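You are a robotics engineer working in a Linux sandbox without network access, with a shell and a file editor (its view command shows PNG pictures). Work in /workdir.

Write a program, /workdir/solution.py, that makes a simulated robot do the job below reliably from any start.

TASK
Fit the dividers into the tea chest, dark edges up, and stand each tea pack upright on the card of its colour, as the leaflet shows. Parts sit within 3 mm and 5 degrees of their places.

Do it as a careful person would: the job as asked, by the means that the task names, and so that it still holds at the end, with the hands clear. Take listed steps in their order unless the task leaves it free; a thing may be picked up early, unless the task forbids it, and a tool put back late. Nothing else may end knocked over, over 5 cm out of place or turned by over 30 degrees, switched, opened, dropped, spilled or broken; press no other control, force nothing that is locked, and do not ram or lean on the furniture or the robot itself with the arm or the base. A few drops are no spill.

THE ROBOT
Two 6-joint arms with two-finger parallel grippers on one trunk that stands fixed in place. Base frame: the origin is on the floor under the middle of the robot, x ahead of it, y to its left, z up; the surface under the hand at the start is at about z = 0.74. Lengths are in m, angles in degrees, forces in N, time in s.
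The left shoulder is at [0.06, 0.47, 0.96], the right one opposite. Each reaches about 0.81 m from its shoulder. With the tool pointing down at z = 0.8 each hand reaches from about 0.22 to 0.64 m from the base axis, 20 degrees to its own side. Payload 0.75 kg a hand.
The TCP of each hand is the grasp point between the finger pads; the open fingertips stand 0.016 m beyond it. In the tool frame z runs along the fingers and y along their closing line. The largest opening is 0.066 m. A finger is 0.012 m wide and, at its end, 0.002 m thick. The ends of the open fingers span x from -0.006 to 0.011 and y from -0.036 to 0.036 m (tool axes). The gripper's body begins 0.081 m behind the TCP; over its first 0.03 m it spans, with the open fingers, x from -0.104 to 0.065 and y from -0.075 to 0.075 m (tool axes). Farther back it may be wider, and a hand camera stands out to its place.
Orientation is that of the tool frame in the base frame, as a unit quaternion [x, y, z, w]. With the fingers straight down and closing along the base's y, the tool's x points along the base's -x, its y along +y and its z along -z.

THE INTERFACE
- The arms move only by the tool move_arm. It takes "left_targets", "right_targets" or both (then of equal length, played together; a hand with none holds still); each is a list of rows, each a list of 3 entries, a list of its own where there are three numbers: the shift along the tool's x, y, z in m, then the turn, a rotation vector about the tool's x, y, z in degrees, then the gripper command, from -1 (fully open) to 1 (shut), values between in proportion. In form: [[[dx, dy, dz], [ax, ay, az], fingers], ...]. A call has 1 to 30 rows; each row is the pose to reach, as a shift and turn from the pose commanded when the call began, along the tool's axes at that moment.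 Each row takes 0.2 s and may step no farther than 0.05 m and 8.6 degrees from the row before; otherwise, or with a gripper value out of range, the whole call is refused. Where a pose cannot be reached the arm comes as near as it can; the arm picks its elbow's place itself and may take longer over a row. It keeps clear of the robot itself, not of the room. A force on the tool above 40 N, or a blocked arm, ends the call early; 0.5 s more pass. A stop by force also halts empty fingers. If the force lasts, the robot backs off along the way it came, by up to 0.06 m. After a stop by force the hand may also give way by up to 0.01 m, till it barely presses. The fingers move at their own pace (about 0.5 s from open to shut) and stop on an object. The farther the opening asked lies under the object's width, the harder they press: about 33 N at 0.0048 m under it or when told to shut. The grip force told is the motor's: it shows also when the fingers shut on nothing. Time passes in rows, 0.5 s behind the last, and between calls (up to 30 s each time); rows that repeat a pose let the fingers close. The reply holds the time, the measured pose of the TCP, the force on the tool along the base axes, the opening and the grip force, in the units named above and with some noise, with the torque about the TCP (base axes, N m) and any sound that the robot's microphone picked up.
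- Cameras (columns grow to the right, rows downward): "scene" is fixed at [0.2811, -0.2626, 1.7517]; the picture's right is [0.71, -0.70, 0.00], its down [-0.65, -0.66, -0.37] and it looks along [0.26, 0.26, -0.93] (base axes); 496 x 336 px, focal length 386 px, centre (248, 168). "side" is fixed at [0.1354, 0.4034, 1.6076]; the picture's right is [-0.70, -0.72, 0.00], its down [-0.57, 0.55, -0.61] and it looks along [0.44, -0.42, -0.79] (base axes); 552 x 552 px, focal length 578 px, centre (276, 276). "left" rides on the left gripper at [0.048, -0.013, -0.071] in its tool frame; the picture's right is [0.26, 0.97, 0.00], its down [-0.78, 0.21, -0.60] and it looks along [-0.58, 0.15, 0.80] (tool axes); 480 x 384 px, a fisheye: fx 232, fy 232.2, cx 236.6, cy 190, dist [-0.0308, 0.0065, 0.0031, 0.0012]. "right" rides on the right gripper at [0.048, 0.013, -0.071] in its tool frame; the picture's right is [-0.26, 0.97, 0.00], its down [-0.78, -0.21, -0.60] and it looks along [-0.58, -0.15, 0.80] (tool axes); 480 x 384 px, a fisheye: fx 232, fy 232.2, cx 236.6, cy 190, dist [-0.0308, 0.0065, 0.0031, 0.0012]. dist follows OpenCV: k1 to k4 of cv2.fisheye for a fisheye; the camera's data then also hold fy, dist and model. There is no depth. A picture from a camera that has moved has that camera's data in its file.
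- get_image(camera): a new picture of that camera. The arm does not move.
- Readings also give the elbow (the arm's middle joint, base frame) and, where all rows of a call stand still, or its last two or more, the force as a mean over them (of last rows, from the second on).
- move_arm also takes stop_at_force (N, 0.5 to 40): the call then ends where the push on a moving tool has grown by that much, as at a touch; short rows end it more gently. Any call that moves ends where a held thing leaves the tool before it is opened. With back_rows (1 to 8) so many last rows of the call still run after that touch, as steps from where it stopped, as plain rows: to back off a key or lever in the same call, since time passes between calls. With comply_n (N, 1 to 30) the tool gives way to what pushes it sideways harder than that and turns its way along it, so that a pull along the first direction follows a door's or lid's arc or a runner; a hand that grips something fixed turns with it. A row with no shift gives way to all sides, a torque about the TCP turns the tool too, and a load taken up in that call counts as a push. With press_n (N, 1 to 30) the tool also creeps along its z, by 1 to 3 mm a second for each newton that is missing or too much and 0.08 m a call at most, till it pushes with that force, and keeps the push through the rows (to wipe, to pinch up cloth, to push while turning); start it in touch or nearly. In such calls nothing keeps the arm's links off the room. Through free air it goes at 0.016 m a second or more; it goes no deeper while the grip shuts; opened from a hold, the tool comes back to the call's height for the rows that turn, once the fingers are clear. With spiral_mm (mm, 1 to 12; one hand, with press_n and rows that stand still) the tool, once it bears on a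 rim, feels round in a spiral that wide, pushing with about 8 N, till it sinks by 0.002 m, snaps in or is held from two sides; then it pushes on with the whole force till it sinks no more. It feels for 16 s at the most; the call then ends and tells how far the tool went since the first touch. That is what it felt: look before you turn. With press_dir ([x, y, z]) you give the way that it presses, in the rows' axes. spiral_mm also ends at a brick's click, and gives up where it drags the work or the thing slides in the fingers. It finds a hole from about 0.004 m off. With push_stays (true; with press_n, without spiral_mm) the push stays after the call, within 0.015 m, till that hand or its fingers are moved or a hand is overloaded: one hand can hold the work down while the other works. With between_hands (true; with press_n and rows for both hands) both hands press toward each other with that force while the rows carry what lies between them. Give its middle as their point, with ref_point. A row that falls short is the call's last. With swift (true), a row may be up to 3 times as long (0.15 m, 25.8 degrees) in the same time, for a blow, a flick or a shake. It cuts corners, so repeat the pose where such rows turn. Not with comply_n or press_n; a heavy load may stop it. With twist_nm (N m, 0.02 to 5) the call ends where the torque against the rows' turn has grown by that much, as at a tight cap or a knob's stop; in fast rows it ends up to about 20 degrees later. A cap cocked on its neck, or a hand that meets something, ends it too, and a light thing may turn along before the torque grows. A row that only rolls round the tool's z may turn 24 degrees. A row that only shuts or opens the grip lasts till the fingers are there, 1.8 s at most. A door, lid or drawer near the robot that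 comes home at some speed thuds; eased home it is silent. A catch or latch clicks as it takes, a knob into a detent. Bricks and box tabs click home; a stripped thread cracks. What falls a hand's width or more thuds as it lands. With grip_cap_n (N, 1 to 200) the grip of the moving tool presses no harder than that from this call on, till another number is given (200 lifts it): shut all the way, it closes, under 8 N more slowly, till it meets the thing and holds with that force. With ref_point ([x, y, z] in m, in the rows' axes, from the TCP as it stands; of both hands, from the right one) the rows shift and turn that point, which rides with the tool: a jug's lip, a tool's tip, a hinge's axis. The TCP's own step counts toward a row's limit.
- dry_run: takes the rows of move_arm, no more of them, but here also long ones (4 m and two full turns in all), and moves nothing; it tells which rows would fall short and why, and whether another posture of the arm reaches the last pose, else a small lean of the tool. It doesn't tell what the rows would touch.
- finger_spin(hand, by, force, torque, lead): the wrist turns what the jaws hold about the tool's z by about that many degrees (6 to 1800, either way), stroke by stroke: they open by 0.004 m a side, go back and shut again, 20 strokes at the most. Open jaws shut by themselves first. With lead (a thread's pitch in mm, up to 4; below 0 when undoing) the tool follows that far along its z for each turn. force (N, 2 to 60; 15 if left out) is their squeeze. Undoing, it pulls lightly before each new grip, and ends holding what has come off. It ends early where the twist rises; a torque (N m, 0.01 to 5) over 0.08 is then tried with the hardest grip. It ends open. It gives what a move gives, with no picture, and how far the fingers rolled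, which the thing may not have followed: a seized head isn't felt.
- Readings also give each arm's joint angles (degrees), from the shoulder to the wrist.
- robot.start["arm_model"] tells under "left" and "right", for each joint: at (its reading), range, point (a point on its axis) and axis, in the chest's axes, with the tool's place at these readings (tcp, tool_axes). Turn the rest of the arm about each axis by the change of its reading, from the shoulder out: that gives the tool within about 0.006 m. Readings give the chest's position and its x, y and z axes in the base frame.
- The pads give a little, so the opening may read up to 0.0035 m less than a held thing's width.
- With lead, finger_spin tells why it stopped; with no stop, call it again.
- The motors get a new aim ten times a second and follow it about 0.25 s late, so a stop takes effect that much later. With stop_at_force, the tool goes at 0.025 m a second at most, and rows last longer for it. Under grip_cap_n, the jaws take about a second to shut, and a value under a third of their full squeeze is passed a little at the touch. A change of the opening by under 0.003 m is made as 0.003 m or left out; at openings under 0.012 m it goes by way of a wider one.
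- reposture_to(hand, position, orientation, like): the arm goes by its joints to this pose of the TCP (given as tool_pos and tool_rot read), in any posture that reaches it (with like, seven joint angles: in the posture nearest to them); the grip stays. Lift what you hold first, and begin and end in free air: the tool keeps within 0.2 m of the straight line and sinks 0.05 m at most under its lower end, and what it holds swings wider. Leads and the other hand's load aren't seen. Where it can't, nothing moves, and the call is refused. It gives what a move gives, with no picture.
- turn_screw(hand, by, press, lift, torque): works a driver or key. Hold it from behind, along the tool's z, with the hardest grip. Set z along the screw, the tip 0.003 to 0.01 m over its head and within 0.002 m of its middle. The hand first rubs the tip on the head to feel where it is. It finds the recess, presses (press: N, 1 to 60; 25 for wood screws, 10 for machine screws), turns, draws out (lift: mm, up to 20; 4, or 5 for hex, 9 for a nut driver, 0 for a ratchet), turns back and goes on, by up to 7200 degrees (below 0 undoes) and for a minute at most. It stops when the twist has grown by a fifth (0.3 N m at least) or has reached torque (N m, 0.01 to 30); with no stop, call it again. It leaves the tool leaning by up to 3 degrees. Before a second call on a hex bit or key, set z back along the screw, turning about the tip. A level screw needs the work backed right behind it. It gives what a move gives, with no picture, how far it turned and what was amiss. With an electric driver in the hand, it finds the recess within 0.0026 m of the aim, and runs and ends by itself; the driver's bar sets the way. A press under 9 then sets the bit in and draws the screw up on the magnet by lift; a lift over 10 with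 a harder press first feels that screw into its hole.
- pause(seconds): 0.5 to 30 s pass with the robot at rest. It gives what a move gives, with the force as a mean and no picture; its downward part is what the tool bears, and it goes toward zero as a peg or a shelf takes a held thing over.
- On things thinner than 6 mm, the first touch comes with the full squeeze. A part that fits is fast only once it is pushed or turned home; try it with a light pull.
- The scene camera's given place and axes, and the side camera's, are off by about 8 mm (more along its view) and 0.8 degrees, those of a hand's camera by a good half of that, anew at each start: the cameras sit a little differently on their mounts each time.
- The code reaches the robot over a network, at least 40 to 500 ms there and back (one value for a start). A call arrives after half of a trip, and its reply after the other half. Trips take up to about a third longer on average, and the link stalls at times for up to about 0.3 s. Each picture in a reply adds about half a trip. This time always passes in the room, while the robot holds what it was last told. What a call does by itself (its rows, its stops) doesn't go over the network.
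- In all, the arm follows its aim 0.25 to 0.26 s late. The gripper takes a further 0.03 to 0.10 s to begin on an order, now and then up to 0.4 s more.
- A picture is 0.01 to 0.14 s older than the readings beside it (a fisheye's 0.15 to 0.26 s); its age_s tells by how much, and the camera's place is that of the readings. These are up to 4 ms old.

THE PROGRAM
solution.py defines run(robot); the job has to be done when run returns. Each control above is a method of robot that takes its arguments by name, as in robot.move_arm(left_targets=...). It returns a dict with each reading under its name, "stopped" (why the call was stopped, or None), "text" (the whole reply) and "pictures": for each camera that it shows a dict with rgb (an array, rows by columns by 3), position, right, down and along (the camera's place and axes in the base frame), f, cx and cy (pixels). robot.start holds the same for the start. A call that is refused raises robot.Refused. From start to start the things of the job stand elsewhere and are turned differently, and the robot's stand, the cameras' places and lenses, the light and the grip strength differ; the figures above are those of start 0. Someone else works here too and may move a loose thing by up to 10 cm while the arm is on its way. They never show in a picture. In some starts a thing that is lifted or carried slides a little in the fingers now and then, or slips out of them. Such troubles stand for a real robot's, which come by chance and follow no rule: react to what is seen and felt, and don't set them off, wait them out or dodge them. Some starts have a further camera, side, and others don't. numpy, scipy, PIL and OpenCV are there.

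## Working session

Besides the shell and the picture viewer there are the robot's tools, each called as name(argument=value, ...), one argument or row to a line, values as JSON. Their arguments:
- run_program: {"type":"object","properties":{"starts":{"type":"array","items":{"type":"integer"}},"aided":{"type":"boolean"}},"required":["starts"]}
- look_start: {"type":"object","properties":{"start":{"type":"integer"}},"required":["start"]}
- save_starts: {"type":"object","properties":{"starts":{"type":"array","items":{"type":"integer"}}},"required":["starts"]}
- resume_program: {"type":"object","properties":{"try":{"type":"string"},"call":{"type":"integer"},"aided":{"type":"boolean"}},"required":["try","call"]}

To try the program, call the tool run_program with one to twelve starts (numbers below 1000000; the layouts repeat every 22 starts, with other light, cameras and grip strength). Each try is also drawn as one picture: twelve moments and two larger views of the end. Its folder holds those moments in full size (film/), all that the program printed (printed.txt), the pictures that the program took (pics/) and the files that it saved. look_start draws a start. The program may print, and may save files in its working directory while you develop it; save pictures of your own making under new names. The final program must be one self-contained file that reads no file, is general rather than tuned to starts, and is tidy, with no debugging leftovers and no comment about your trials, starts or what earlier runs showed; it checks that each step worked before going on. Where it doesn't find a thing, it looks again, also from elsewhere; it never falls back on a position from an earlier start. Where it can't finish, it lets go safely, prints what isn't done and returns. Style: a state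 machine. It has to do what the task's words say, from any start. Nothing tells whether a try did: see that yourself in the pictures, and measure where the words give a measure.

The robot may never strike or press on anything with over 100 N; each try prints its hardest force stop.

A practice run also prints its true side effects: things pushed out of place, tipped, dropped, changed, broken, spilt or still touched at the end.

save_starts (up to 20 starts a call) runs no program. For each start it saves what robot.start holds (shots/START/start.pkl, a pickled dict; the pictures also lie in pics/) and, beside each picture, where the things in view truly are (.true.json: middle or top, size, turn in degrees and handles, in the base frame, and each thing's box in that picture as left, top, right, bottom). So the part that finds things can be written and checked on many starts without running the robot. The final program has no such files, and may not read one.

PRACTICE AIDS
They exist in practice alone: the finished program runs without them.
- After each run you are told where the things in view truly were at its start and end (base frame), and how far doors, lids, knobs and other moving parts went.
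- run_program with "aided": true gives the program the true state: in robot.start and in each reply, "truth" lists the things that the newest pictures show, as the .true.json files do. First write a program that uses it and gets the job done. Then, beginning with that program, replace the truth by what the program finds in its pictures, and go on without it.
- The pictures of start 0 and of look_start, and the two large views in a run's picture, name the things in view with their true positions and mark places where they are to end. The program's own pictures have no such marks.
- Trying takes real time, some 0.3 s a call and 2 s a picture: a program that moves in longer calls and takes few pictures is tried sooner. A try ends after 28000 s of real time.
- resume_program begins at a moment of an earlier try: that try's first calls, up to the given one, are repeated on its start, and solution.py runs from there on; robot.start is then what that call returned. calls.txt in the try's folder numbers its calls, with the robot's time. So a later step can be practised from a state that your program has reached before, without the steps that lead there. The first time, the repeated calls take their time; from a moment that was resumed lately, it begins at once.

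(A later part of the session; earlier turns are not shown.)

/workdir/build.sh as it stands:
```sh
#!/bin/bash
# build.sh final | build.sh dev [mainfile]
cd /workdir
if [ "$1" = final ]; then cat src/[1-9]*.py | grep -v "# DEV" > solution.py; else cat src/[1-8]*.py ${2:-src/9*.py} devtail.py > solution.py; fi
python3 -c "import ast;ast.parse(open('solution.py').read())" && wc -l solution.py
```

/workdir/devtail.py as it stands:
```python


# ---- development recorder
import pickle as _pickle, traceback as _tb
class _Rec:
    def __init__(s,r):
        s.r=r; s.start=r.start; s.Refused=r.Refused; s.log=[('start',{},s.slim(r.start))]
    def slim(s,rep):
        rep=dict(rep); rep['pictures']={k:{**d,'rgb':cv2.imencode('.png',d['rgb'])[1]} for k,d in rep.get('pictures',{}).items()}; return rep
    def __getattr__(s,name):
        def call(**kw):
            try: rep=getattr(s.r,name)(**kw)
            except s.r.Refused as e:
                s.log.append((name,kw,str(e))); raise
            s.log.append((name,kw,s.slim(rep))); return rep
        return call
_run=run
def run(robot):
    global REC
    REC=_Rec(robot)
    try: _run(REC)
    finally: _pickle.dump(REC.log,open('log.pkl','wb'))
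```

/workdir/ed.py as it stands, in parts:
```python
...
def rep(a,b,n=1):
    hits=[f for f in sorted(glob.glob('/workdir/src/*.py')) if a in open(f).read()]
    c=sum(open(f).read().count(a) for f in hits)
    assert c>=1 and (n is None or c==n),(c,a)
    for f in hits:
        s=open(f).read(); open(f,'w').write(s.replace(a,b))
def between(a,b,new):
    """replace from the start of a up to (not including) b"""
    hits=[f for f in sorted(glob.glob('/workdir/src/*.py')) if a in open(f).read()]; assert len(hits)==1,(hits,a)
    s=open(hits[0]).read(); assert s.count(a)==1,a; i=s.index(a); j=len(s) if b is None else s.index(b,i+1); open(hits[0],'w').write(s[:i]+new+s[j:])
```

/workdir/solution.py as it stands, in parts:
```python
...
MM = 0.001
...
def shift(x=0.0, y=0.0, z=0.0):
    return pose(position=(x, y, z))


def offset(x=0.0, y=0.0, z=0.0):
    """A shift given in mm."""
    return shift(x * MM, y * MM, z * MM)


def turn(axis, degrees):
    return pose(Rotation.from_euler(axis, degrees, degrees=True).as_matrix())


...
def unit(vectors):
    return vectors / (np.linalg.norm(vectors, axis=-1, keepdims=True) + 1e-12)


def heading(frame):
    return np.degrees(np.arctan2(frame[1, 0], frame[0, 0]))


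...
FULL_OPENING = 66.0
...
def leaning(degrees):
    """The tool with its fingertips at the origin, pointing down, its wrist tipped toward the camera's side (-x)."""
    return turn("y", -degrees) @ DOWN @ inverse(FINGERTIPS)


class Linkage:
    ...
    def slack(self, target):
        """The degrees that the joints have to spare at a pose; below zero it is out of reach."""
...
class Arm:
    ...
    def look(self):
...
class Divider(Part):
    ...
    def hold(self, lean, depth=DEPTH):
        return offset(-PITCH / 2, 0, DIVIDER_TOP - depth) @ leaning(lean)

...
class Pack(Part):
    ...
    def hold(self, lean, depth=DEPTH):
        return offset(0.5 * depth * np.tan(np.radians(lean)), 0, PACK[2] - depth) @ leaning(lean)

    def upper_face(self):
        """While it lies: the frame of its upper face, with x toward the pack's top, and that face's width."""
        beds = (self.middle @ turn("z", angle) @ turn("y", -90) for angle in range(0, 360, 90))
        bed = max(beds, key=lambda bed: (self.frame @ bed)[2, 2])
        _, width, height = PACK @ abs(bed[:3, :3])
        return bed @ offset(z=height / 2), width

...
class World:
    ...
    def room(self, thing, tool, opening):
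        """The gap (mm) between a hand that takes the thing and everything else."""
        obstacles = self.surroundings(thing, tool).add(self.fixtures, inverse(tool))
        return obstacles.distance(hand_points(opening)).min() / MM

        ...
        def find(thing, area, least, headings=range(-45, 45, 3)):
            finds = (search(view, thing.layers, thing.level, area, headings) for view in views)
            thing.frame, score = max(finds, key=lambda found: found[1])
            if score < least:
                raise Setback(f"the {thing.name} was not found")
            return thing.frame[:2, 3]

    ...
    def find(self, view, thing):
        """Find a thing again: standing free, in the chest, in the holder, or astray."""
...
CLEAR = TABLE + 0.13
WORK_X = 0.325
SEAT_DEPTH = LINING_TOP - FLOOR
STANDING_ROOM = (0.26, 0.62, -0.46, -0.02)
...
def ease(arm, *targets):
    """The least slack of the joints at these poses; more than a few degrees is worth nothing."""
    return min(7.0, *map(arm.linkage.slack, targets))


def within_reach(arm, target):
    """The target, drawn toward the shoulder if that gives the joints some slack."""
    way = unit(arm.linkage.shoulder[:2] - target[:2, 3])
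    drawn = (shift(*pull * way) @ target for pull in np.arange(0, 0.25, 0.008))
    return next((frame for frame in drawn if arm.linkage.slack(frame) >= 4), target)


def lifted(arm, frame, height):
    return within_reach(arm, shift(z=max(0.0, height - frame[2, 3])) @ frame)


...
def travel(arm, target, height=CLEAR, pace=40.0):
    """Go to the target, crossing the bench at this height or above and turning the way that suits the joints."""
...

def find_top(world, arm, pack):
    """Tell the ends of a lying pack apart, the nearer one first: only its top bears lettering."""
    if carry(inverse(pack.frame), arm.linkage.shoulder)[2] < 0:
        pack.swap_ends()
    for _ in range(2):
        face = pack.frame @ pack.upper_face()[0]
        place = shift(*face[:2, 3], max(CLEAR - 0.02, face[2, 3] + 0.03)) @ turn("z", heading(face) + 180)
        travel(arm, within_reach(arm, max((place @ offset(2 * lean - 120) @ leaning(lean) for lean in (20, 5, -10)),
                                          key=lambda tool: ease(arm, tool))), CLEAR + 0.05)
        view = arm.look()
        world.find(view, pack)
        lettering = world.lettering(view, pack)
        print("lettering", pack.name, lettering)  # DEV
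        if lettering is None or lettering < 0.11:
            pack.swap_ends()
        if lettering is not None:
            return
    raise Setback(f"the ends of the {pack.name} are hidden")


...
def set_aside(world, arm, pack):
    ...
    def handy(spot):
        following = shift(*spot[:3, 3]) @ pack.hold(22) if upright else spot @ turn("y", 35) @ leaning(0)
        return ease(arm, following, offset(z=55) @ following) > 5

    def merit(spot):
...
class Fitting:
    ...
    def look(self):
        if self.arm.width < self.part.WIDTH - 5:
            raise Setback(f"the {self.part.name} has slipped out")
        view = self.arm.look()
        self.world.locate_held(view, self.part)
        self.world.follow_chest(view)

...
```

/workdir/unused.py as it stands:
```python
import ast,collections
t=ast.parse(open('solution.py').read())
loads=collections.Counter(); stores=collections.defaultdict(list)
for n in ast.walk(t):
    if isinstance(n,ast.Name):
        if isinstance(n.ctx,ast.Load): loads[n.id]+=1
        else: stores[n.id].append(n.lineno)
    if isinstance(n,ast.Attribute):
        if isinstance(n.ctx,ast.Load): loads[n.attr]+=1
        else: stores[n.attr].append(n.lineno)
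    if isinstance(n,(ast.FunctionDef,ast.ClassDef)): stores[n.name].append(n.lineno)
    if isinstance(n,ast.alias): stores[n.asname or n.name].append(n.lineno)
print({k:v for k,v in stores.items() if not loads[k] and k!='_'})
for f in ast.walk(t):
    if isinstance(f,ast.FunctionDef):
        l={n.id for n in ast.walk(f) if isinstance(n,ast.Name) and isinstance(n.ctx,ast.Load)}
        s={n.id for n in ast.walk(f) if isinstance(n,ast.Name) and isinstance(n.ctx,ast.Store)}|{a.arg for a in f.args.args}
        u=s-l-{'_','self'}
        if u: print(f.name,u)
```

```bash
cd /workdir && ls runs | tail -12; for d in runs/*040*; do echo == $d; cat $d/printed.txt | head -40; done; cat oor.py | head -40
```

```text
039_start70
039_start80
039_start89
039_start90
039_start91
039_start95
040_start70
040_start82
040_start89
040_start90
040_start91
040_start95
== runs/040_start70
fit_part: toppled y
lettering black pack 0.0020997692
grip ((0, 0), 1) 18.0
stand False [ 0.28 -0.44  0.74] 59.99999999999999 26.81737079312345
stand_pack_up: the black pack needs another hold to be stood up
seek_part: the right arm stopped: out of reach
seek_part: the right arm does not reach [ 0.19 -0.43  0.89]
lettering black pack 0.0058404487
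grip ((50, 180), 1) 25.5
stand True [ 0.36 -0.36  0.74] 59.99999999999999 25.03326627090364
fit_part: toppled x
lettering blue pack 0.057913147
grip ((0, 0), -1) 18.0
stand False [ 0.28 -0.36  0.74] 29.999999999999996 24.43781130541847
stand_pack_up: the blue pack needs another hold to be stood up
pick_fallen_pack: the right arm does not reach [ 0.17 -0.42  0.87]
pick_fallen_pack: the right arm does not reach [ 0.16 -0.42  0.87]
pick_fallen_pack: the right arm does not reach [ 0.16 -0.42  0.87]
pick_fallen_pack: the right arm does not reach [ 0.16 -0.42  0.87]
GAVE UP
== runs/040_start82
fit_part: toppled y
lettering black pack 0.008007204
grip ((0, 0), 1) 18.0
stand False [ 0.32 -0.24  0.74] 119.99999999999999 26.717858205865635
stand_pack_up: the black pack needs another hold to be stood up
lettering black pack 0.0035794002
grip ((0, 0), 1) 18.0
stand False [ 0.32 -0.24  0.74] 119.99999999999999 26.98489277280566
stand_pack_up: the black pack needs another hold to be stood up
lettering black pack 0.020251641
grip ((0, 0), 1) 18.0
stand False [ 0.32 -0.24  0.74] 119.99999999999999 26.988927471710802
stand_pack_up: the black pack needs another hold to be stood up
lettering black pack 0.018221868
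grip ((0, 0), 1) 18.0
pick_fallen_pack: the right arm stopped: stopped in row 5 (right hand): the held thing left the tool; the commanded pose is now the measured one
lettering black pack 0.01989914
grip ((0, 180), 1) 18.0
stand False [ 0.32 -0.24  0.74] 119.99999999999999 26.98341173957761
stand_pack_up: the black pack needs another hold to be stood up
GAVE UP
== runs/040_start89
fit_part: toppled y
lettering black pack 0.0071153906
grip ((0, 0), 1) 18.0
stand False [ 0.28 -0.44  0.74] 59.99999999999999 26.983557543598977
stand_pack_up: the black pack needs another hold to be stood up
lettering black pack 0.0018881251
grip ((20, 0), 1) 24.0
stand True [ 0.28 -0.32  0.74] -90.00000000000001 23.495036460105858
fit_part: toppled x
lettering blue pack 0.020177748
grip ((0, 0), -1) 18.0
stand False [ 0.28 -0.36  0.74] 0.0 22.185345438669415
stand_pack_up: the blue pack needs another hold to be stood up
pick_fallen_pack: the right arm stopped: out of reach
pick_fallen_pack: the right arm stopped: out of reach
pick_fallen_pack: the right arm stopped: out of reach
pick_fallen_pack: the right arm stopped: out of reach
GAVE UP
== runs/040_start90
fit_part: toppled y
lettering black pack 0.0042453874
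grip ((0, 0), 1) 18.0
stand False [ 0.28 -0.2   0.74] -30.00000000000003 26.737300159277893
stand_pack_up: the black pack needs another hold to be stood up
lettering black pack 0.01284446
grip ((20, 0), 1) 24.0
stand True [ 0.6  -0.2   0.74] -30.00000000000003 24.96260993054033
fit_part: toppled x
lettering blue pack 0.00828745
grip ((0, 0), -1) 18.0
stand False [ 0.28 -0.2   0.74] -59.99999999999999 22.625729642665483
stand_pack_up: the blue pack needs another hold to be stood up
lettering blue pack 0.3196707
grip ((20, 0), -1) 17.170856099627755
pick_fallen_pack: the fingers missed the blue pack
lettering blue pack 0.3865422
grip ((20, 0), 1) 24.0
stand True [ 0.6  -0.2   0.74] -30.00000000000003 24.876742352927
both recovered [('black tea pack', 0), ('blue tea pack', 0)]
== runs/040_start91
fit_part: toppled y
lettering black pack 0.00900164
grip ((0, 0), 1) 18.0
stand False [ 0.28 -0.44  0.74] 29.999999999999996 26.76929579380038
stand_pack_up: the black pack needs another hold to be stood up
seek_part: the right arm stopped: out of reach
seek_part: the right arm does not reach [ 0.18 -0.41  0.89]
pick_fallen_pack: the right arm does not reach [ 0.17 -0.51  0.87]
pick_fallen_pack: the right arm does not reach [ 0.16 -0.51  0.87]
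pick_fallen_pack: the right arm does not reach [ 0.16 -0.51  0.87]
pick_fallen_pack: the right arm does not reach [ 0.16 -0.51  0.87]
GAVE UP
== runs/040_start95
fit_part: toppled y
lettering black pack 0.021524344
grip ((0, 0), 1) 18.0
stand False [ 0.28 -0.44  0.74] -30.00000000000003 26.906771542520314
stand_pack_up: the black pack needs another hold to be stood up
pick_fallen_pack: the right arm does not reach [ 0.16 -0.37  0.87]
pick_fallen_pack: the right arm does not reach [ 0.16 -0.38  0.87]
pick_fallen_pack: the right arm does not reach [ 0.16 -0.38  0.87]
pick_fallen_pack: the right arm does not reach [ 0.16 -0.37  0.87]
GAVE UP
import sys,pickle
for run in sys.argv[1:]:
    L=pickle.load(open(f'runs/{run}/log.pkl','rb')); prev=None
    for i,(n,k,r) in enumerate(L):
        if isinstance(r,dict) and 'out of reach' in r['text']: print(run,i,[len(v) for v in k.values()],prev['right_joint angles'],'->',r['right_joint angles'],r['right_tool_pos'],[l[:260] for l in r['text'].split('\n') if 'out of reach' in l])
        if isinstance(r,dict) and 'right_joint angles' in r: prev=r
```

```bash
cd /workdir && python3 oor.py 040_start89 040_start70 040_start91 | cut -c1-420; cat ed.py
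```

```text
040_start89 195 [16] [-1.2, -34.0, 0.0, 144.6, 6.1, 67.4, -73.2] -> [41.6, -27.3, 0.0, 150.1, 8.5, 64.3, 37.6] [0.15, -0.355, 0.8946] ["right hand out of reach, approached as far as the arm can: row 15 (row 15: the arm would meet the robot's body; short by 0.029 m and 0.0 degrees)"]
040_start89 206 [16] [-0.4, -15.5, 0.0, 131.0, 6.2, 62.6, -72.7] -> [41.8, -27.9, 0.0, 150.0, 8.2, 64.9, 38.0] [0.1496, -0.3555, 0.8967] ["right hand out of reach, approached as far as the arm can: row 15 (row 15: the arm would meet the robot's body; short by 0.03 m and 0.0 degrees)"]
040_start89 217 [16] [-0.4, -15.4, 0.0, 130.8, 6.2, 62.6, -72.6] -> [41.6, -28.2, 0.0, 149.7, 8.4, 65.5, 37.6] [0.1492, -0.3556, 0.8988] ["right hand out of reach, approached as far as the arm can: row 14 (row 14: the arm would meet the robot's body; short by 0.004 m and 0.0 degrees)"]
040_start89 228 [16] [-0.3, -15.7, 0.0, 131.0, 6.0, 62.7, -72.5] -> [42.0, -27.7, 0.0, 150.2, 8.4, 64.7, 37.8] [0.1482, -0.355, 0.8957] ["right hand out of reach, approached as far as the arm can: row 15 (row 15: the arm would meet the robot's body; short by 0.029 m and 0.0 degrees)"]
040_start70 99 [12] [1.6, -13.6, 0.0, 127.5, -4.7, 71.9, -19.1] -> [-9.0, -56.3, 0.0, 152.8, -2.8, 81.4, -20.3] [0.1458, -0.4931, 0.9424] ["right hand out of reach, approached as far as the arm can: row 6 (row 6: the arm would meet the robot's body; short by 0.027 m and 2.0 degrees)"]
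040_start91 97 [12] [3.0, -16.5, 0.0, 130.0, 2.6, 71.2, -16.5] -> [-11.6, -64.0, 0.0, 153.9, 4.5, 85.0, -20.9] [0.1359, -0.4697, 0.9476] ["right hand out of reach, approached as far as the arm can: row 6 (row 6: the arm would meet the robot's body; short by 0.028 m and 3.0 degrees)"]
import glob
def rep(a,b,n=1):
    hits=[f for f in sorted(glob.glob('/workdir/src/*.py')) if a in open(f).read()]
    c=sum(open(f).read().count(a) for f in hits)
    assert c>=1 and (n is None or c==n),(c,a)
    for f in hits:
        s=open(f).read(); open(f,'w').write(s.replace(a,b))
def between(a,b,new):
    """replace from the start of a up to (not including) b"""
    hits=[f for f in sorted(glob.glob('/workdir/src/*.py')) if a in open(f).read()]; assert len(hits)==1,(hits,a)
    s=open(hits[0]).read(); assert s.count(a)==1,a; i=s.index(a); j=len(s) if b is None else s.index(b,i+1); open(hits[0],'w').write(s[:i]+new+s[j:])
```

```bash
cd /workdir && cat > /tmp/p.py <<'EOF'
from ed import *
between('def within_reach(arm, target):','def lifted(','''def within_reach(arm, target):
    """The target, kept off the robot's body and shifted to or from the shoulder if the joints need some slack."""
    target = shift(max(0.0, NEAREST_X - target[0, 3])) @ target
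    way = unit(arm.linkage.shoulder[:2] - target[:2, 3])
    drawn = (shift(*pull * MM * way) @ target for pull in sorted(range(248, -80, -8), key=abs))
    return next((frame for frame in drawn if arm.linkage.slack(frame) >= 4), target)


''')
rep("WORK_X = 0.325\n","NEAREST_X, WORK_X = 0.19, 0.325\n")
rep('''        following = shift(*spot[:3, 3]) @ pack.hold(22) if upright else spot @ turn("y", 35) @ leaning(0)
        return ease(arm, following, offset(z=55) @ following) > 5
''','''        """Whether the next hold can be taken there."""
        if upright:
            return ease(arm, *(shift(*spot[:3, 3]) @ offset(z=height) @ pack.hold(22) for height in (0, 55))) > 5
        tool, viewpoint = spot @ offset(15, 0, 12) @ turn("y", 35) @ leaning(0), end_view(arm, spot)
        return (viewpoint[0, 3] > NEAREST_X and ease(arm, tool, offset(z=55) @ tool, viewpoint) > 5
                and world.room(pack, tool, FULL_OPENING) > 6)
''')
rep('''def find_top(world, arm, pack):
''','''def end_view(arm, face):
    """The pose from which the hand sees that end of a lying pack to which the x of its upper face points."""
    place = shift(*face[:2, 3], max(CLEAR - 0.02, face[2, 3] + 0.03)) @ turn("z", heading(face) + 180)
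    tools = (place @ offset(2 * lean - 120) @ leaning(lean) for lean in (20, 5, -10))
    return max(tools, key=lambda tool: ease(arm, tool))


def find_top(world, arm, pack):
''')
between('''        face = pack.frame @ pack.upper_face()[0]
''','''        view = arm.look()
        world.find(view, pack)
''','''        travel(arm, within_reach(arm, end_view(arm, pack.frame @ pack.upper_face()[0])), CLEAR + 0.05)
''')
EOF
PYTHONPATH=. python3 /tmp/p.py && cat src/90_job.py tail_far.py > /tmp/e.py; ./build.sh dev /tmp/e.py; python3 -c "import solution"; grep -n "def find_top" -A 18 solution.py
```

```text
1899 solution.py
1259:def find_top(world, arm, pack):
1260-    """Tell the ends of a lying pack apart, the nearer one first: only its top bears lettering."""
1261-    if carry(inverse(pack.frame), arm.linkage.shoulder)[2] < 0:
1262-        pack.swap_ends()
1263-    for _ in range(2):
1264-        travel(arm, within_reach(arm, end_view(arm, pack.frame @ pack.upper_face()[0])), CLEAR + 0.05)
1265-        view = arm.look()
1266-        world.find(view, pack)
1267-        lettering = world.lettering(view, pack)
1268-        print("lettering", pack.name, lettering)  # DEV
1269-        if lettering is None or lettering < 0.11:
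1270-            pack.swap_ends()
1271-        if lettering is not None:
1272-            return
1273-    raise Setback(f"the ends of the {pack.name} are hidden")
1274-
1275-
1276-def pick_toppled(world, arm, pack, attempt):
1277-    """Take a lying pack, if possible with the wrist tipped toward its top, in another way at each attempt."""
```

run_program(
  starts=[82,91,89,90,70,95],
  aided=true,
)

```text
start 82: the program ran to its end; ended at 328 s after 206 calls; force stops 0; side effects: none; picture: runs/041_start82/film.png
truly, at the start (base frame, m): long divider middle [0.615, 0.227, 0.773], turned -91.0 degrees; short divider middle [0.435, 0.229, 0.773], turned -91.0 degrees; short divider middle [0.495, 0.228, 0.773], turned -91.0 degrees; short divider middle [0.555, 0.227, 0.773], turned -91.0 degrees; black tea pack middle [0.539, -0.444, 0.785], turned -90.0 degrees; blue tea pack middle [0.438, -0.279, 0.785], turned -94.0 degrees; green tea pack middle [0.641, -0.364, 0.785], turned -94.0 degrees; yellow tea pack middle [0.437, -0.443, 0.785], turned -91.0 degrees; red tea pack middle [0.54, -0.28, 0.785], turned -93.0 degrees; orange tea pack middle [0.642, -0.282, 0.785], turned -92.0 degrees; purple tea pack middle [0.437, -0.361, 0.785], turned -89.0 degrees; white tea pack middle [0.548, -0.347, 0.785], turned -102.0 degrees; tea chest middle [0.497, -0.067, 0.77], turned -91.0 degrees; tea tray middle [0.539, -0.362, 0.746], turned -91.0 degrees; divider holder middle [0.525, 0.228, 0.753], turned -91.0 degrees; divider tray middle [0.545, 0.227, 0.746], turned -91.0 degrees
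truly, at the end (base frame, m): long divider middle [0.615, 0.227, 0.773], turned -91.0 degrees; short divider middle [0.435, 0.229, 0.773], turned -91.0 degrees; short divider middle [0.495, 0.228, 0.773], turned -91.0 degrees; short divider middle [0.555, 0.227, 0.773], turned -91.0 degrees; black tea pack middle [0.367, 0.041, 0.792], turned -88.0 degrees; blue tea pack middle [0.385, -0.28, 0.768], turned 179.0 degrees; green tea pack middle [0.641, -0.364, 0.785], turned -94.0 degrees; yellow tea pack middle [0.437, -0.443, 0.785], turned -91.0 degrees; red tea pack middle [0.54, -0.281, 0.785], turned -93.0 degrees; orange tea pack middle [0.642, -0.282, 0.785], turned -92.0 degrees; purple tea pack middle [0.437, -0.361, 0.785], turned -89.0 degrees; white tea pack middle [0.548, -0.347, 0.785], turned -102.0 degrees; cocoa drink box middle [0.189, -0.859, 0.757], turned 1.0 degrees; raisin box middle [0.314, -0.86, 0.75], turned -3.0 degrees; breakfast tray middle [0.45, 0.703, 0.749], turned -91.0 degrees
fit_part: toppled y
lettering black pack 0.0081629995
grip ((0, 0), 1) 18.0
stand False [ 0.28 -0.44  0.74] 89.99999999999999 26.744141043069174
stand_pack_up: the black pack needs another hold to be stood up
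lettering black pack 0.026546748
grip ((50, 180), 1) 25.5
stand True [ 0.28 -0.24  0.74] 89.99999999999999 25.02706788124656
fit_part: toppled x
lettering blue pack 0.019550234
pick_fallen_pack: the blue pack cannot be taken where it lies
lettering blue pack 0.025572313
pick_fallen_pack: the blue pack cannot be taken where it lies
lettering blue pack 0.021131374
pick_fallen_pack: the blue pack cannot be taken where it lies
lettering blue pack 0.016489135
pick_fallen_pack: the blue pack cannot be taken where it lies
GAVE UP

start 91: the program ran to its end; ended at 460 s after 267 calls; force stops 0; side effects: tc green is still touched; picture: runs/041_start91/film.png
truly, at the start (base frame, m): long divider middle [0.55, 0.304, 0.773], turned -76.0 degrees; short divider middle [0.375, 0.26, 0.773], turned -76.0 degrees; short divider middle [0.433, 0.275, 0.773], turned -76.0 degrees; short divider middle [0.492, 0.289, 0.773], turned -76.0 degrees; black tea pack middle [0.645, -0.385, 0.785], turned -76.0 degrees; blue tea pack middle [0.51, -0.248, 0.785], turned -80.0 degrees; green tea pack middle [0.727, -0.282, 0.785], turned -80.0 degrees; yellow tea pack middle [0.546, -0.408, 0.785], turned -77.0 degrees; red tea pack middle [0.609, -0.225, 0.785], turned -79.0 degrees; orange tea pack middle [0.708, -0.202, 0.785], turned -78.0 degrees; purple tea pack middle [0.528, -0.328, 0.785], turned -75.0 degrees; white tea pack middle [0.627, -0.305, 0.785], turned -74.0 degrees; cocoa drink box middle [0.402, -0.869, 0.757], turned 15.0 degrees; raisin box middle [0.524, -0.841, 0.75], turned 11.0 degrees; cheese pack middle [0.636, -0.816, 0.75], turned 14.0 degrees; tea chest middle [0.518, -0.027, 0.77], turned -77.0 degrees
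truly, at the end (base frame, m): long divider middle [0.55, 0.304, 0.773], turned -76.0 degrees; short divider middle [0.375, 0.26, 0.773], turned -76.0 degrees; short divider middle [0.433, 0.275, 0.773], turned -76.0 degrees; short divider middle [0.492, 0.289, 0.773], turned -76.0 degrees; black tea pack middle [0.375, 0.05, 0.792], turned -89.0 degrees; blue tea pack middle [0.376, 0.003, 0.792], turned -88.0 degrees; green tea pack middle [0.721, -0.285, 0.89], turned -80.0 degrees; yellow tea pack middle [0.548, -0.406, 0.785], turned -77.0 degrees; red tea pack middle [0.611, -0.224, 0.785], turned -79.0 degrees; orange tea pack middle [0.711, -0.202, 0.785], turned -78.0 degrees; purple tea pack middle [0.53, -0.327, 0.785], turned -75.0 degrees; white tea pack middle [0.629, -0.304, 0.785], turned -74.0 degrees; tea tray middle [0.63, -0.304, 0.746], turned -77.0 degrees; breakfast tray middle [0.293, 0.711, 0.749], turned -77.0 degrees; tea chest leaflet middle [0.824, 0.069, 0.873], turned -78.0 degrees
fit_part: toppled y
lettering black pack 0.051234763
grip ((0, 0), 1) 18.0
stand False [ 0.28 -0.44  0.74] 59.99999999999999 26.890247297391433
stand_pack_up: the black pack needs another hold to be stood up
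lettering black pack 0.009327232
grip ((50, 180), 1) 25.5
stand True [ 0.36 -0.36  0.74] 59.99999999999999 25.033485770197277
fit_part: toppled x
lettering blue pack 0.029593008
grip ((0, 180), 1) 7.993523162355018
stand False [ 0.28 -0.4   0.74] 89.99999999999999 24.64869802200256
stand_pack_up: the blue pack needs another hold to be stood up
lettering blue pack 0.03090924
grip ((20, 0), -1) 22.436951947295107
stand True [ 0.32 -0.36  0.74] 0.0 25.03912285125819
both recovered [('black tea pack', 0), ('blue tea pack', 0)]

start 89: the program ran to its end; ended at 400 s after 251 calls; force stops 0; side effects: tc green is still touched; picture: runs/041_start89/film.png
truly, at the start (base frame, m): long divider middle [0.628, 0.297, 0.773], turned -92.0 degrees; short divider middle [0.448, 0.303, 0.773], turned -92.0 degrees; short divider middle [0.508, 0.301, 0.773], turned -92.0 degrees; short divider middle [0.568, 0.299, 0.773], turned -92.0 degrees; black tea pack middle [0.536, -0.372, 0.785], turned -91.0 degrees; blue tea pack middle [0.439, -0.205, 0.785], turned -95.0 degrees; green tea pack middle [0.64, -0.294, 0.785], turned -95.0 degrees; yellow tea pack middle [0.434, -0.369, 0.785], turned -92.0 degrees; red tea pack middle [0.541, -0.208, 0.785], turned -94.0 degrees; orange tea pack middle [0.643, -0.212, 0.785], turned -93.0 degrees; purple tea pack middle [0.437, -0.287, 0.785], turned -90.0 degrees; white tea pack middle [0.539, -0.29, 0.785], turned -89.0 degrees; tea chest middle [0.503, 0.006, 0.77], turned -92.0 degrees; tea tray middle [0.539, -0.29, 0.746], turned -92.0 degrees; divider holder middle [0.538, 0.3, 0.753], turned -92.0 degrees; divider tray middle [0.558, 0.299, 0.746], turned -92.0 degrees
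truly, at the end (base frame, m): long divider middle [0.628, 0.297, 0.773], turned -92.0 degrees; short divider middle [0.448, 0.303, 0.773], turned -92.0 degrees; short divider middle [0.508, 0.301, 0.773], turned -92.0 degrees; short divider middle [0.568, 0.299, 0.773], turned -92.0 degrees; black tea pack middle [0.363, 0.056, 0.792], turned -84.0 degrees; blue tea pack middle [0.363, 0.009, 0.792], turned -89.0 degrees; green tea pack middle [0.639, -0.295, 0.891], turned -95.0 degrees; yellow tea pack middle [0.434, -0.369, 0.785], turned -92.0 degrees; red tea pack middle [0.541, -0.208, 0.785], turned -94.0 degrees; orange tea pack middle [0.643, -0.212, 0.785], turned -93.0 degrees; purple tea pack middle [0.437, -0.287, 0.785], turned -90.0 degrees; white tea pack middle [0.539, -0.29, 0.785], turned -89.0 degrees; tea tray middle [0.539, -0.29, 0.746], turned -92.0 degrees; tea chest leaflet middle [0.826, -0.036, 0.873], turned -90.0 degrees; breakfast tray middle [0.473, 0.777, 0.749], turned -92.0 degrees; tea chest middle [0.331, -0.018, 0.77], turned -85.0 degrees
fit_part: toppled y
lettering black pack 0.014054618
grip ((0, 0), 1) 18.0
stand False [ 0.28 -0.44  0.74] 89.99999999999999 26.353631846385614
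stand_pack_up: the black pack needs another hold to be stood up
lettering black pack 0.0038389473
grip ((50, 180), 1) 25.5
stand True [ 0.28 -0.28  0.74] 89.99999999999999 25.0208744082892
fit_part: toppled x
lettering blue pack 0.014935585
grip ((0, 0), -1) 18.0
stand False [ 0.28 -0.44  0.74] -30.00000000000003 22.686159522059228
stand_pack_up: the blue pack needs another hold to be stood up
lettering blue pack 0.015672706
grip ((40, 0), -1) 25.0
stand True [ 0.56 -0.08  0.74] -90.00000000000001 24.91668700119017
both recovered [('black tea pack', 0), ('blue tea pack', 0)]

start 90: the program ran to its end; ended at 502 s after 266 calls; force stops 0; side effects: none; picture: runs/041_start90/film.png
truly, at the start (base frame, m): long divider middle [0.647, 0.193, 0.773], turned -101.0 degrees; short divider middle [0.47, 0.227, 0.773], turned -101.0 degrees; short divider middle [0.529, 0.216, 0.773], turned -101.0 degrees; short divider middle [0.588, 0.204, 0.773], turned -101.0 degrees; black tea pack middle [0.478, -0.457, 0.785], turned -98.0 degrees; blue tea pack middle [0.404, -0.278, 0.785], turned -102.0 degrees; green tea pack middle [0.592, -0.392, 0.785], turned -102.0 degrees; yellow tea pack middle [0.377, -0.44, 0.785], turned -99.0 degrees; red tea pack middle [0.504, -0.295, 0.785], turned -101.0 degrees; orange tea pack middle [0.605, -0.311, 0.785], turned -100.0 degrees; purple tea pack middle [0.39, -0.359, 0.785], turned -97.0 degrees; white tea pack middle [0.503, -0.365, 0.785], turned 45.0 degrees; tea chest middle [0.494, -0.077, 0.77], turned -99.0 degrees; divider holder middle [0.558, 0.21, 0.753], turned -101.0 degrees; tea tray middle [0.491, -0.376, 0.746], turned -99.0 degrees; divider tray middle [0.578, 0.206, 0.746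], turned -101.0 degrees
truly, at the end (base frame, m): long divider middle [0.647, 0.193, 0.773], turned -101.0 degrees; short divider middle [0.47, 0.227, 0.773], turned -101.0 degrees; short divider middle [0.529, 0.216, 0.773], turned -101.0 degrees; short divider middle [0.588, 0.204, 0.773], turned -101.0 degrees; black tea pack middle [0.365, 0.045, 0.792], turned -86.0 degrees; blue tea pack middle [0.507, -0.063, 0.757], turned 37.0 degrees; green tea pack middle [0.592, -0.392, 0.785], turned -102.0 degrees; yellow tea pack middle [0.377, -0.44, 0.785], turned -99.0 degrees; red tea pack middle [0.504, -0.295, 0.785], turned -101.0 degrees; orange tea pack middle [0.605, -0.311, 0.785], turned -100.0 degrees; purple tea pack middle [0.39, -0.359, 0.785], turned -97.0 degrees; white tea pack middle [0.503, -0.365, 0.785], turned 45.0 degrees; raisin box middle [0.193, -0.834, 0.75], turned -11.0 degrees; cocoa drink box middle [0.07, -0.813, 0.757], turned -7.0 degrees; cheese pack middle [0.306, -0.852, 0.75], turned -8.0 degrees; tea tray middle [0.491, -0.376, 0.746], turned -99.0 degrees
fit_part: toppled y
lettering black pack 0.005806542
grip ((0, 0), 1) 18.0
stand False [ 0.48 -0.08  0.74] -59.99999999999999 22.203954659223285
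stand_pack_up: the black pack needs another hold to be stood up
lettering black pack 0.5735805
grip ((50, 180), 1) 25.5
stand True [ 0.6  -0.2   0.74] -30.00000000000003 24.936950297378544
fit_part: toppled x
lettering blue pack 0.0013499464
grip ((0, 0), -1) 18.0
stand False [ 0.48 -0.08  0.74] -59.99999999999999 9.68041413656214
stand_pack_up: the blue pack needs another hold to be stood up
lettering blue pack 0.3267906
grip ((40, 180), -1) 15.286114884934577
pick_fallen_pack: the fingers missed the blue pack
lettering blue pack 0.31584513
grip ((20, 0), -1) 8.31300593438472
stand_pack_up: the blue pack is not where it was
lettering blue pack 0.31155935
pick_fallen_pack: the blue pack cannot be taken where it lies
lettering blue pack 0.31482974
pick_fallen_pack: the blue pack cannot be taken where it lies
lettering blue pack 0.31505054
pick_fallen_pack: the blue pack cannot be taken where it lies
GAVE UP

start 70: the program ran to its end; ended at 426 s after 253 calls; force stops 0; side effects: tc green is still touched; picture: runs/041_start70/film.png
truly, at the start (base frame, m): long divider middle [0.58, 0.294, 0.773], turned -78.0 degrees; short divider middle [0.403, 0.258, 0.773], turned -78.0 degrees; short divider middle [0.462, 0.27, 0.773], turned -78.0 degrees; short divider middle [0.521, 0.282, 0.773], turned -78.0 degrees; black tea pack middle [0.628, -0.375, 0.785], turned -80.0 degrees; blue tea pack middle [0.5, -0.23, 0.785], turned -84.0 degrees; green tea pack middle [0.715, -0.277, 0.785], turned -84.0 degrees; yellow tea pack middle [0.527, -0.391, 0.785], turned -81.0 degrees; red tea pack middle [0.601, -0.213, 0.785], turned -83.0 degrees; orange tea pack middle [0.702, -0.196, 0.785], turned -82.0 degrees; purple tea pack middle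 [0.514, -0.31, 0.785], turned -79.0 degrees; white tea pack middle [0.615, -0.294, 0.785], turned -78.0 degrees; divider holder middle [0.492, 0.276, 0.753], turned -78.0 degrees; tea chest middle [0.522, -0.01, 0.77], turned -81.0 degrees; cocoa drink box middle [0.357, -0.844, 0.757], turned 11.0 degrees; divider tray middle [0.511, 0.28, 0.746], turned -78.0 degrees
truly, at the end (base frame, m): long divider middle [0.58, 0.294, 0.773], turned -78.0 degrees; short divider middle [0.403, 0.258, 0.773], turned -78.0 degrees; short divider middle [0.462, 0.27, 0.773], turned -78.0 degrees; short divider middle [0.521, 0.282, 0.773], turned -78.0 degrees; black tea pack middle [0.365, 0.049, 0.792], turned -88.0 degrees; blue tea pack middle [0.368, 0.002, 0.792], turned -89.0 degrees; green tea pack middle [0.713, -0.278, 0.889], turned -84.0 degrees; yellow tea pack middle [0.527, -0.391, 0.785], turned -81.0 degrees; red tea pack middle [0.601, -0.213, 0.785], turned -83.0 degrees; orange tea pack middle [0.702, -0.196, 0.785], turned -82.0 degrees; purple tea pack middle [0.514, -0.31, 0.785], turned -79.0 degrees; white tea pack middle [0.615, -0.294, 0.785], turned -78.0 degrees; tea tray middle [0.615, -0.294, 0.746], turned -81.0 degrees; breakfast tray middle [0.341, 0.74, 0.749], turned -81.0 degrees; tea chest leaflet middle [0.844, 0.04, 0.873], turned -79.0 degrees
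fit_part: toppled y
lettering black pack 0.009795906
grip ((0, 0), 1) 18.0
stand False [ 0.28 -0.44  0.74] 59.99999999999999 26.906755545331812
stand_pack_up: the black pack needs another hold to be stood up
lettering black pack 0.0044587455
grip ((50, 180), 1) 25.5
stand True [ 0.36 -0.36  0.74] 59.99999999999999 25.006748794761744
fit_part: toppled x
lettering blue pack 0.029204402
grip ((0, 0), -1) 18.0
stand False [ 0.28 -0.4   0.74] 59.99999999999999 24.449959881748118
stand_pack_up: the blue pack needs another hold to be stood up
lettering blue pack 0.030266695
grip ((20, 0), 1) 23.58171949277942
stand True [ 0.36 -0.36  0.74] 0.0 24.908886926535583
both recovered [('black tea pack', 0), ('blue tea pack', 0)]

start 95: the program ran to its end; ended at 464 s after 255 calls; force stops 0; side effects: tc green is still touched; picture: runs/041_start95/film.png
truly, at the start (base frame, m): long divider middle [0.696, 0.295, 0.773], turned -100.0 degrees; short divider middle [0.518, 0.327, 0.773], turned -100.0 degrees; short divider middle [0.578, 0.317, 0.773], turned -100.0 degrees; short divider middle [0.637, 0.306, 0.773], turned -100.0 degrees; black tea pack middle [0.507, -0.354, 0.785], turned -99.0 degrees; blue tea pack middle [0.436, -0.174, 0.785], turned -103.0 degrees; green tea pack middle [0.622, -0.291, 0.785], turned -103.0 degrees; yellow tea pack middle [0.407, -0.335, 0.785], turned -100.0 degrees; red tea pack middle [0.536, -0.192, 0.785], turned -102.0 degrees; orange tea pack middle [0.637, -0.21, 0.785], turned -101.0 degrees; purple tea pack middle [0.422, -0.255, 0.785], turned -98.0 degrees; white tea pack middle [0.496, -0.276, 0.785], turned 18.0 degrees; tea chest middle [0.53, 0.025, 0.77], turned -100.0 degrees; tea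 tray middle [0.522, -0.273, 0.746], turned -100.0 degrees; divider holder middle [0.607, 0.311, 0.753], turned -100.0 degrees
truly, at the end (base frame, m): long divider middle [0.696, 0.295, 0.773], turned -100.0 degrees; short divider middle [0.518, 0.327, 0.773], turned -100.0 degrees; short divider middle [0.578, 0.317, 0.773], turned -100.0 degrees; short divider middle [0.637, 0.306, 0.773], turned -100.0 degrees; black tea pack middle [0.353, 0.075, 0.792], turned 93.0 degrees; blue tea pack middle [0.354, 0.027, 0.792], turned -86.0 degrees; green tea pack middle [0.613, -0.292, 0.89], turned -103.0 degrees; yellow tea pack middle [0.407, -0.335, 0.785], turned -100.0 degrees; red tea pack middle [0.536, -0.192, 0.785], turned -102.0 degrees; orange tea pack middle [0.637, -0.21, 0.785], turned -101.0 degrees; purple tea pack middle [0.422, -0.255, 0.785], turned -98.0 degrees; white tea pack middle [0.496, -0.276, 0.785], turned 18.0 degrees; tea tray middle [0.522, -0.273, 0.746], turned -100.0 degrees; tea chest leaflet middle [0.851, -0.04, 0.873], turned -101.0 degrees; tea chest middle [0.318, 0.001, 0.77], turned -86.0 degrees
fit_part: toppled y
lettering black pack 0.02192649
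grip ((0, 0), 1) 18.0
stand False [ 0.28 -0.44  0.74] -30.00000000000003 26.895809498691058
stand_pack_up: the black pack needs another hold to be stood up
lettering black pack 0.01638963
grip ((40, 0), 1) 25.0
stand True [ 0.28 -0.32  0.74] -90.00000000000001 24.691147584700033
fit_part: toppled x
lettering blue pack 0.033401754
grip ((0, 0), -1) 18.0
stand False [ 0.28 -0.44  0.74] -30.00000000000003 23.30759978274367
stand_pack_up: the blue pack needs another hold to be stood up
lettering blue pack 0.021616919
grip ((40, 0), -1) 25.0
stand True [ 0.28 -0.32  0.74] 0.0 24.656208730559182
both recovered [('black tea pack', 0), ('blue tea pack', 0)]
```

```bash
cd /workdir && cp -r src src_v6 && ./build.sh dev && python3 -c "import solution" && python3 unused.py
```

```text
1863 solution.py
{'_tb': [1845], '__getattr__': [1851], 'dev': [1045]}
holder_shape {'eye'}
tray_shape {'eye'}
slim {'s'}
```

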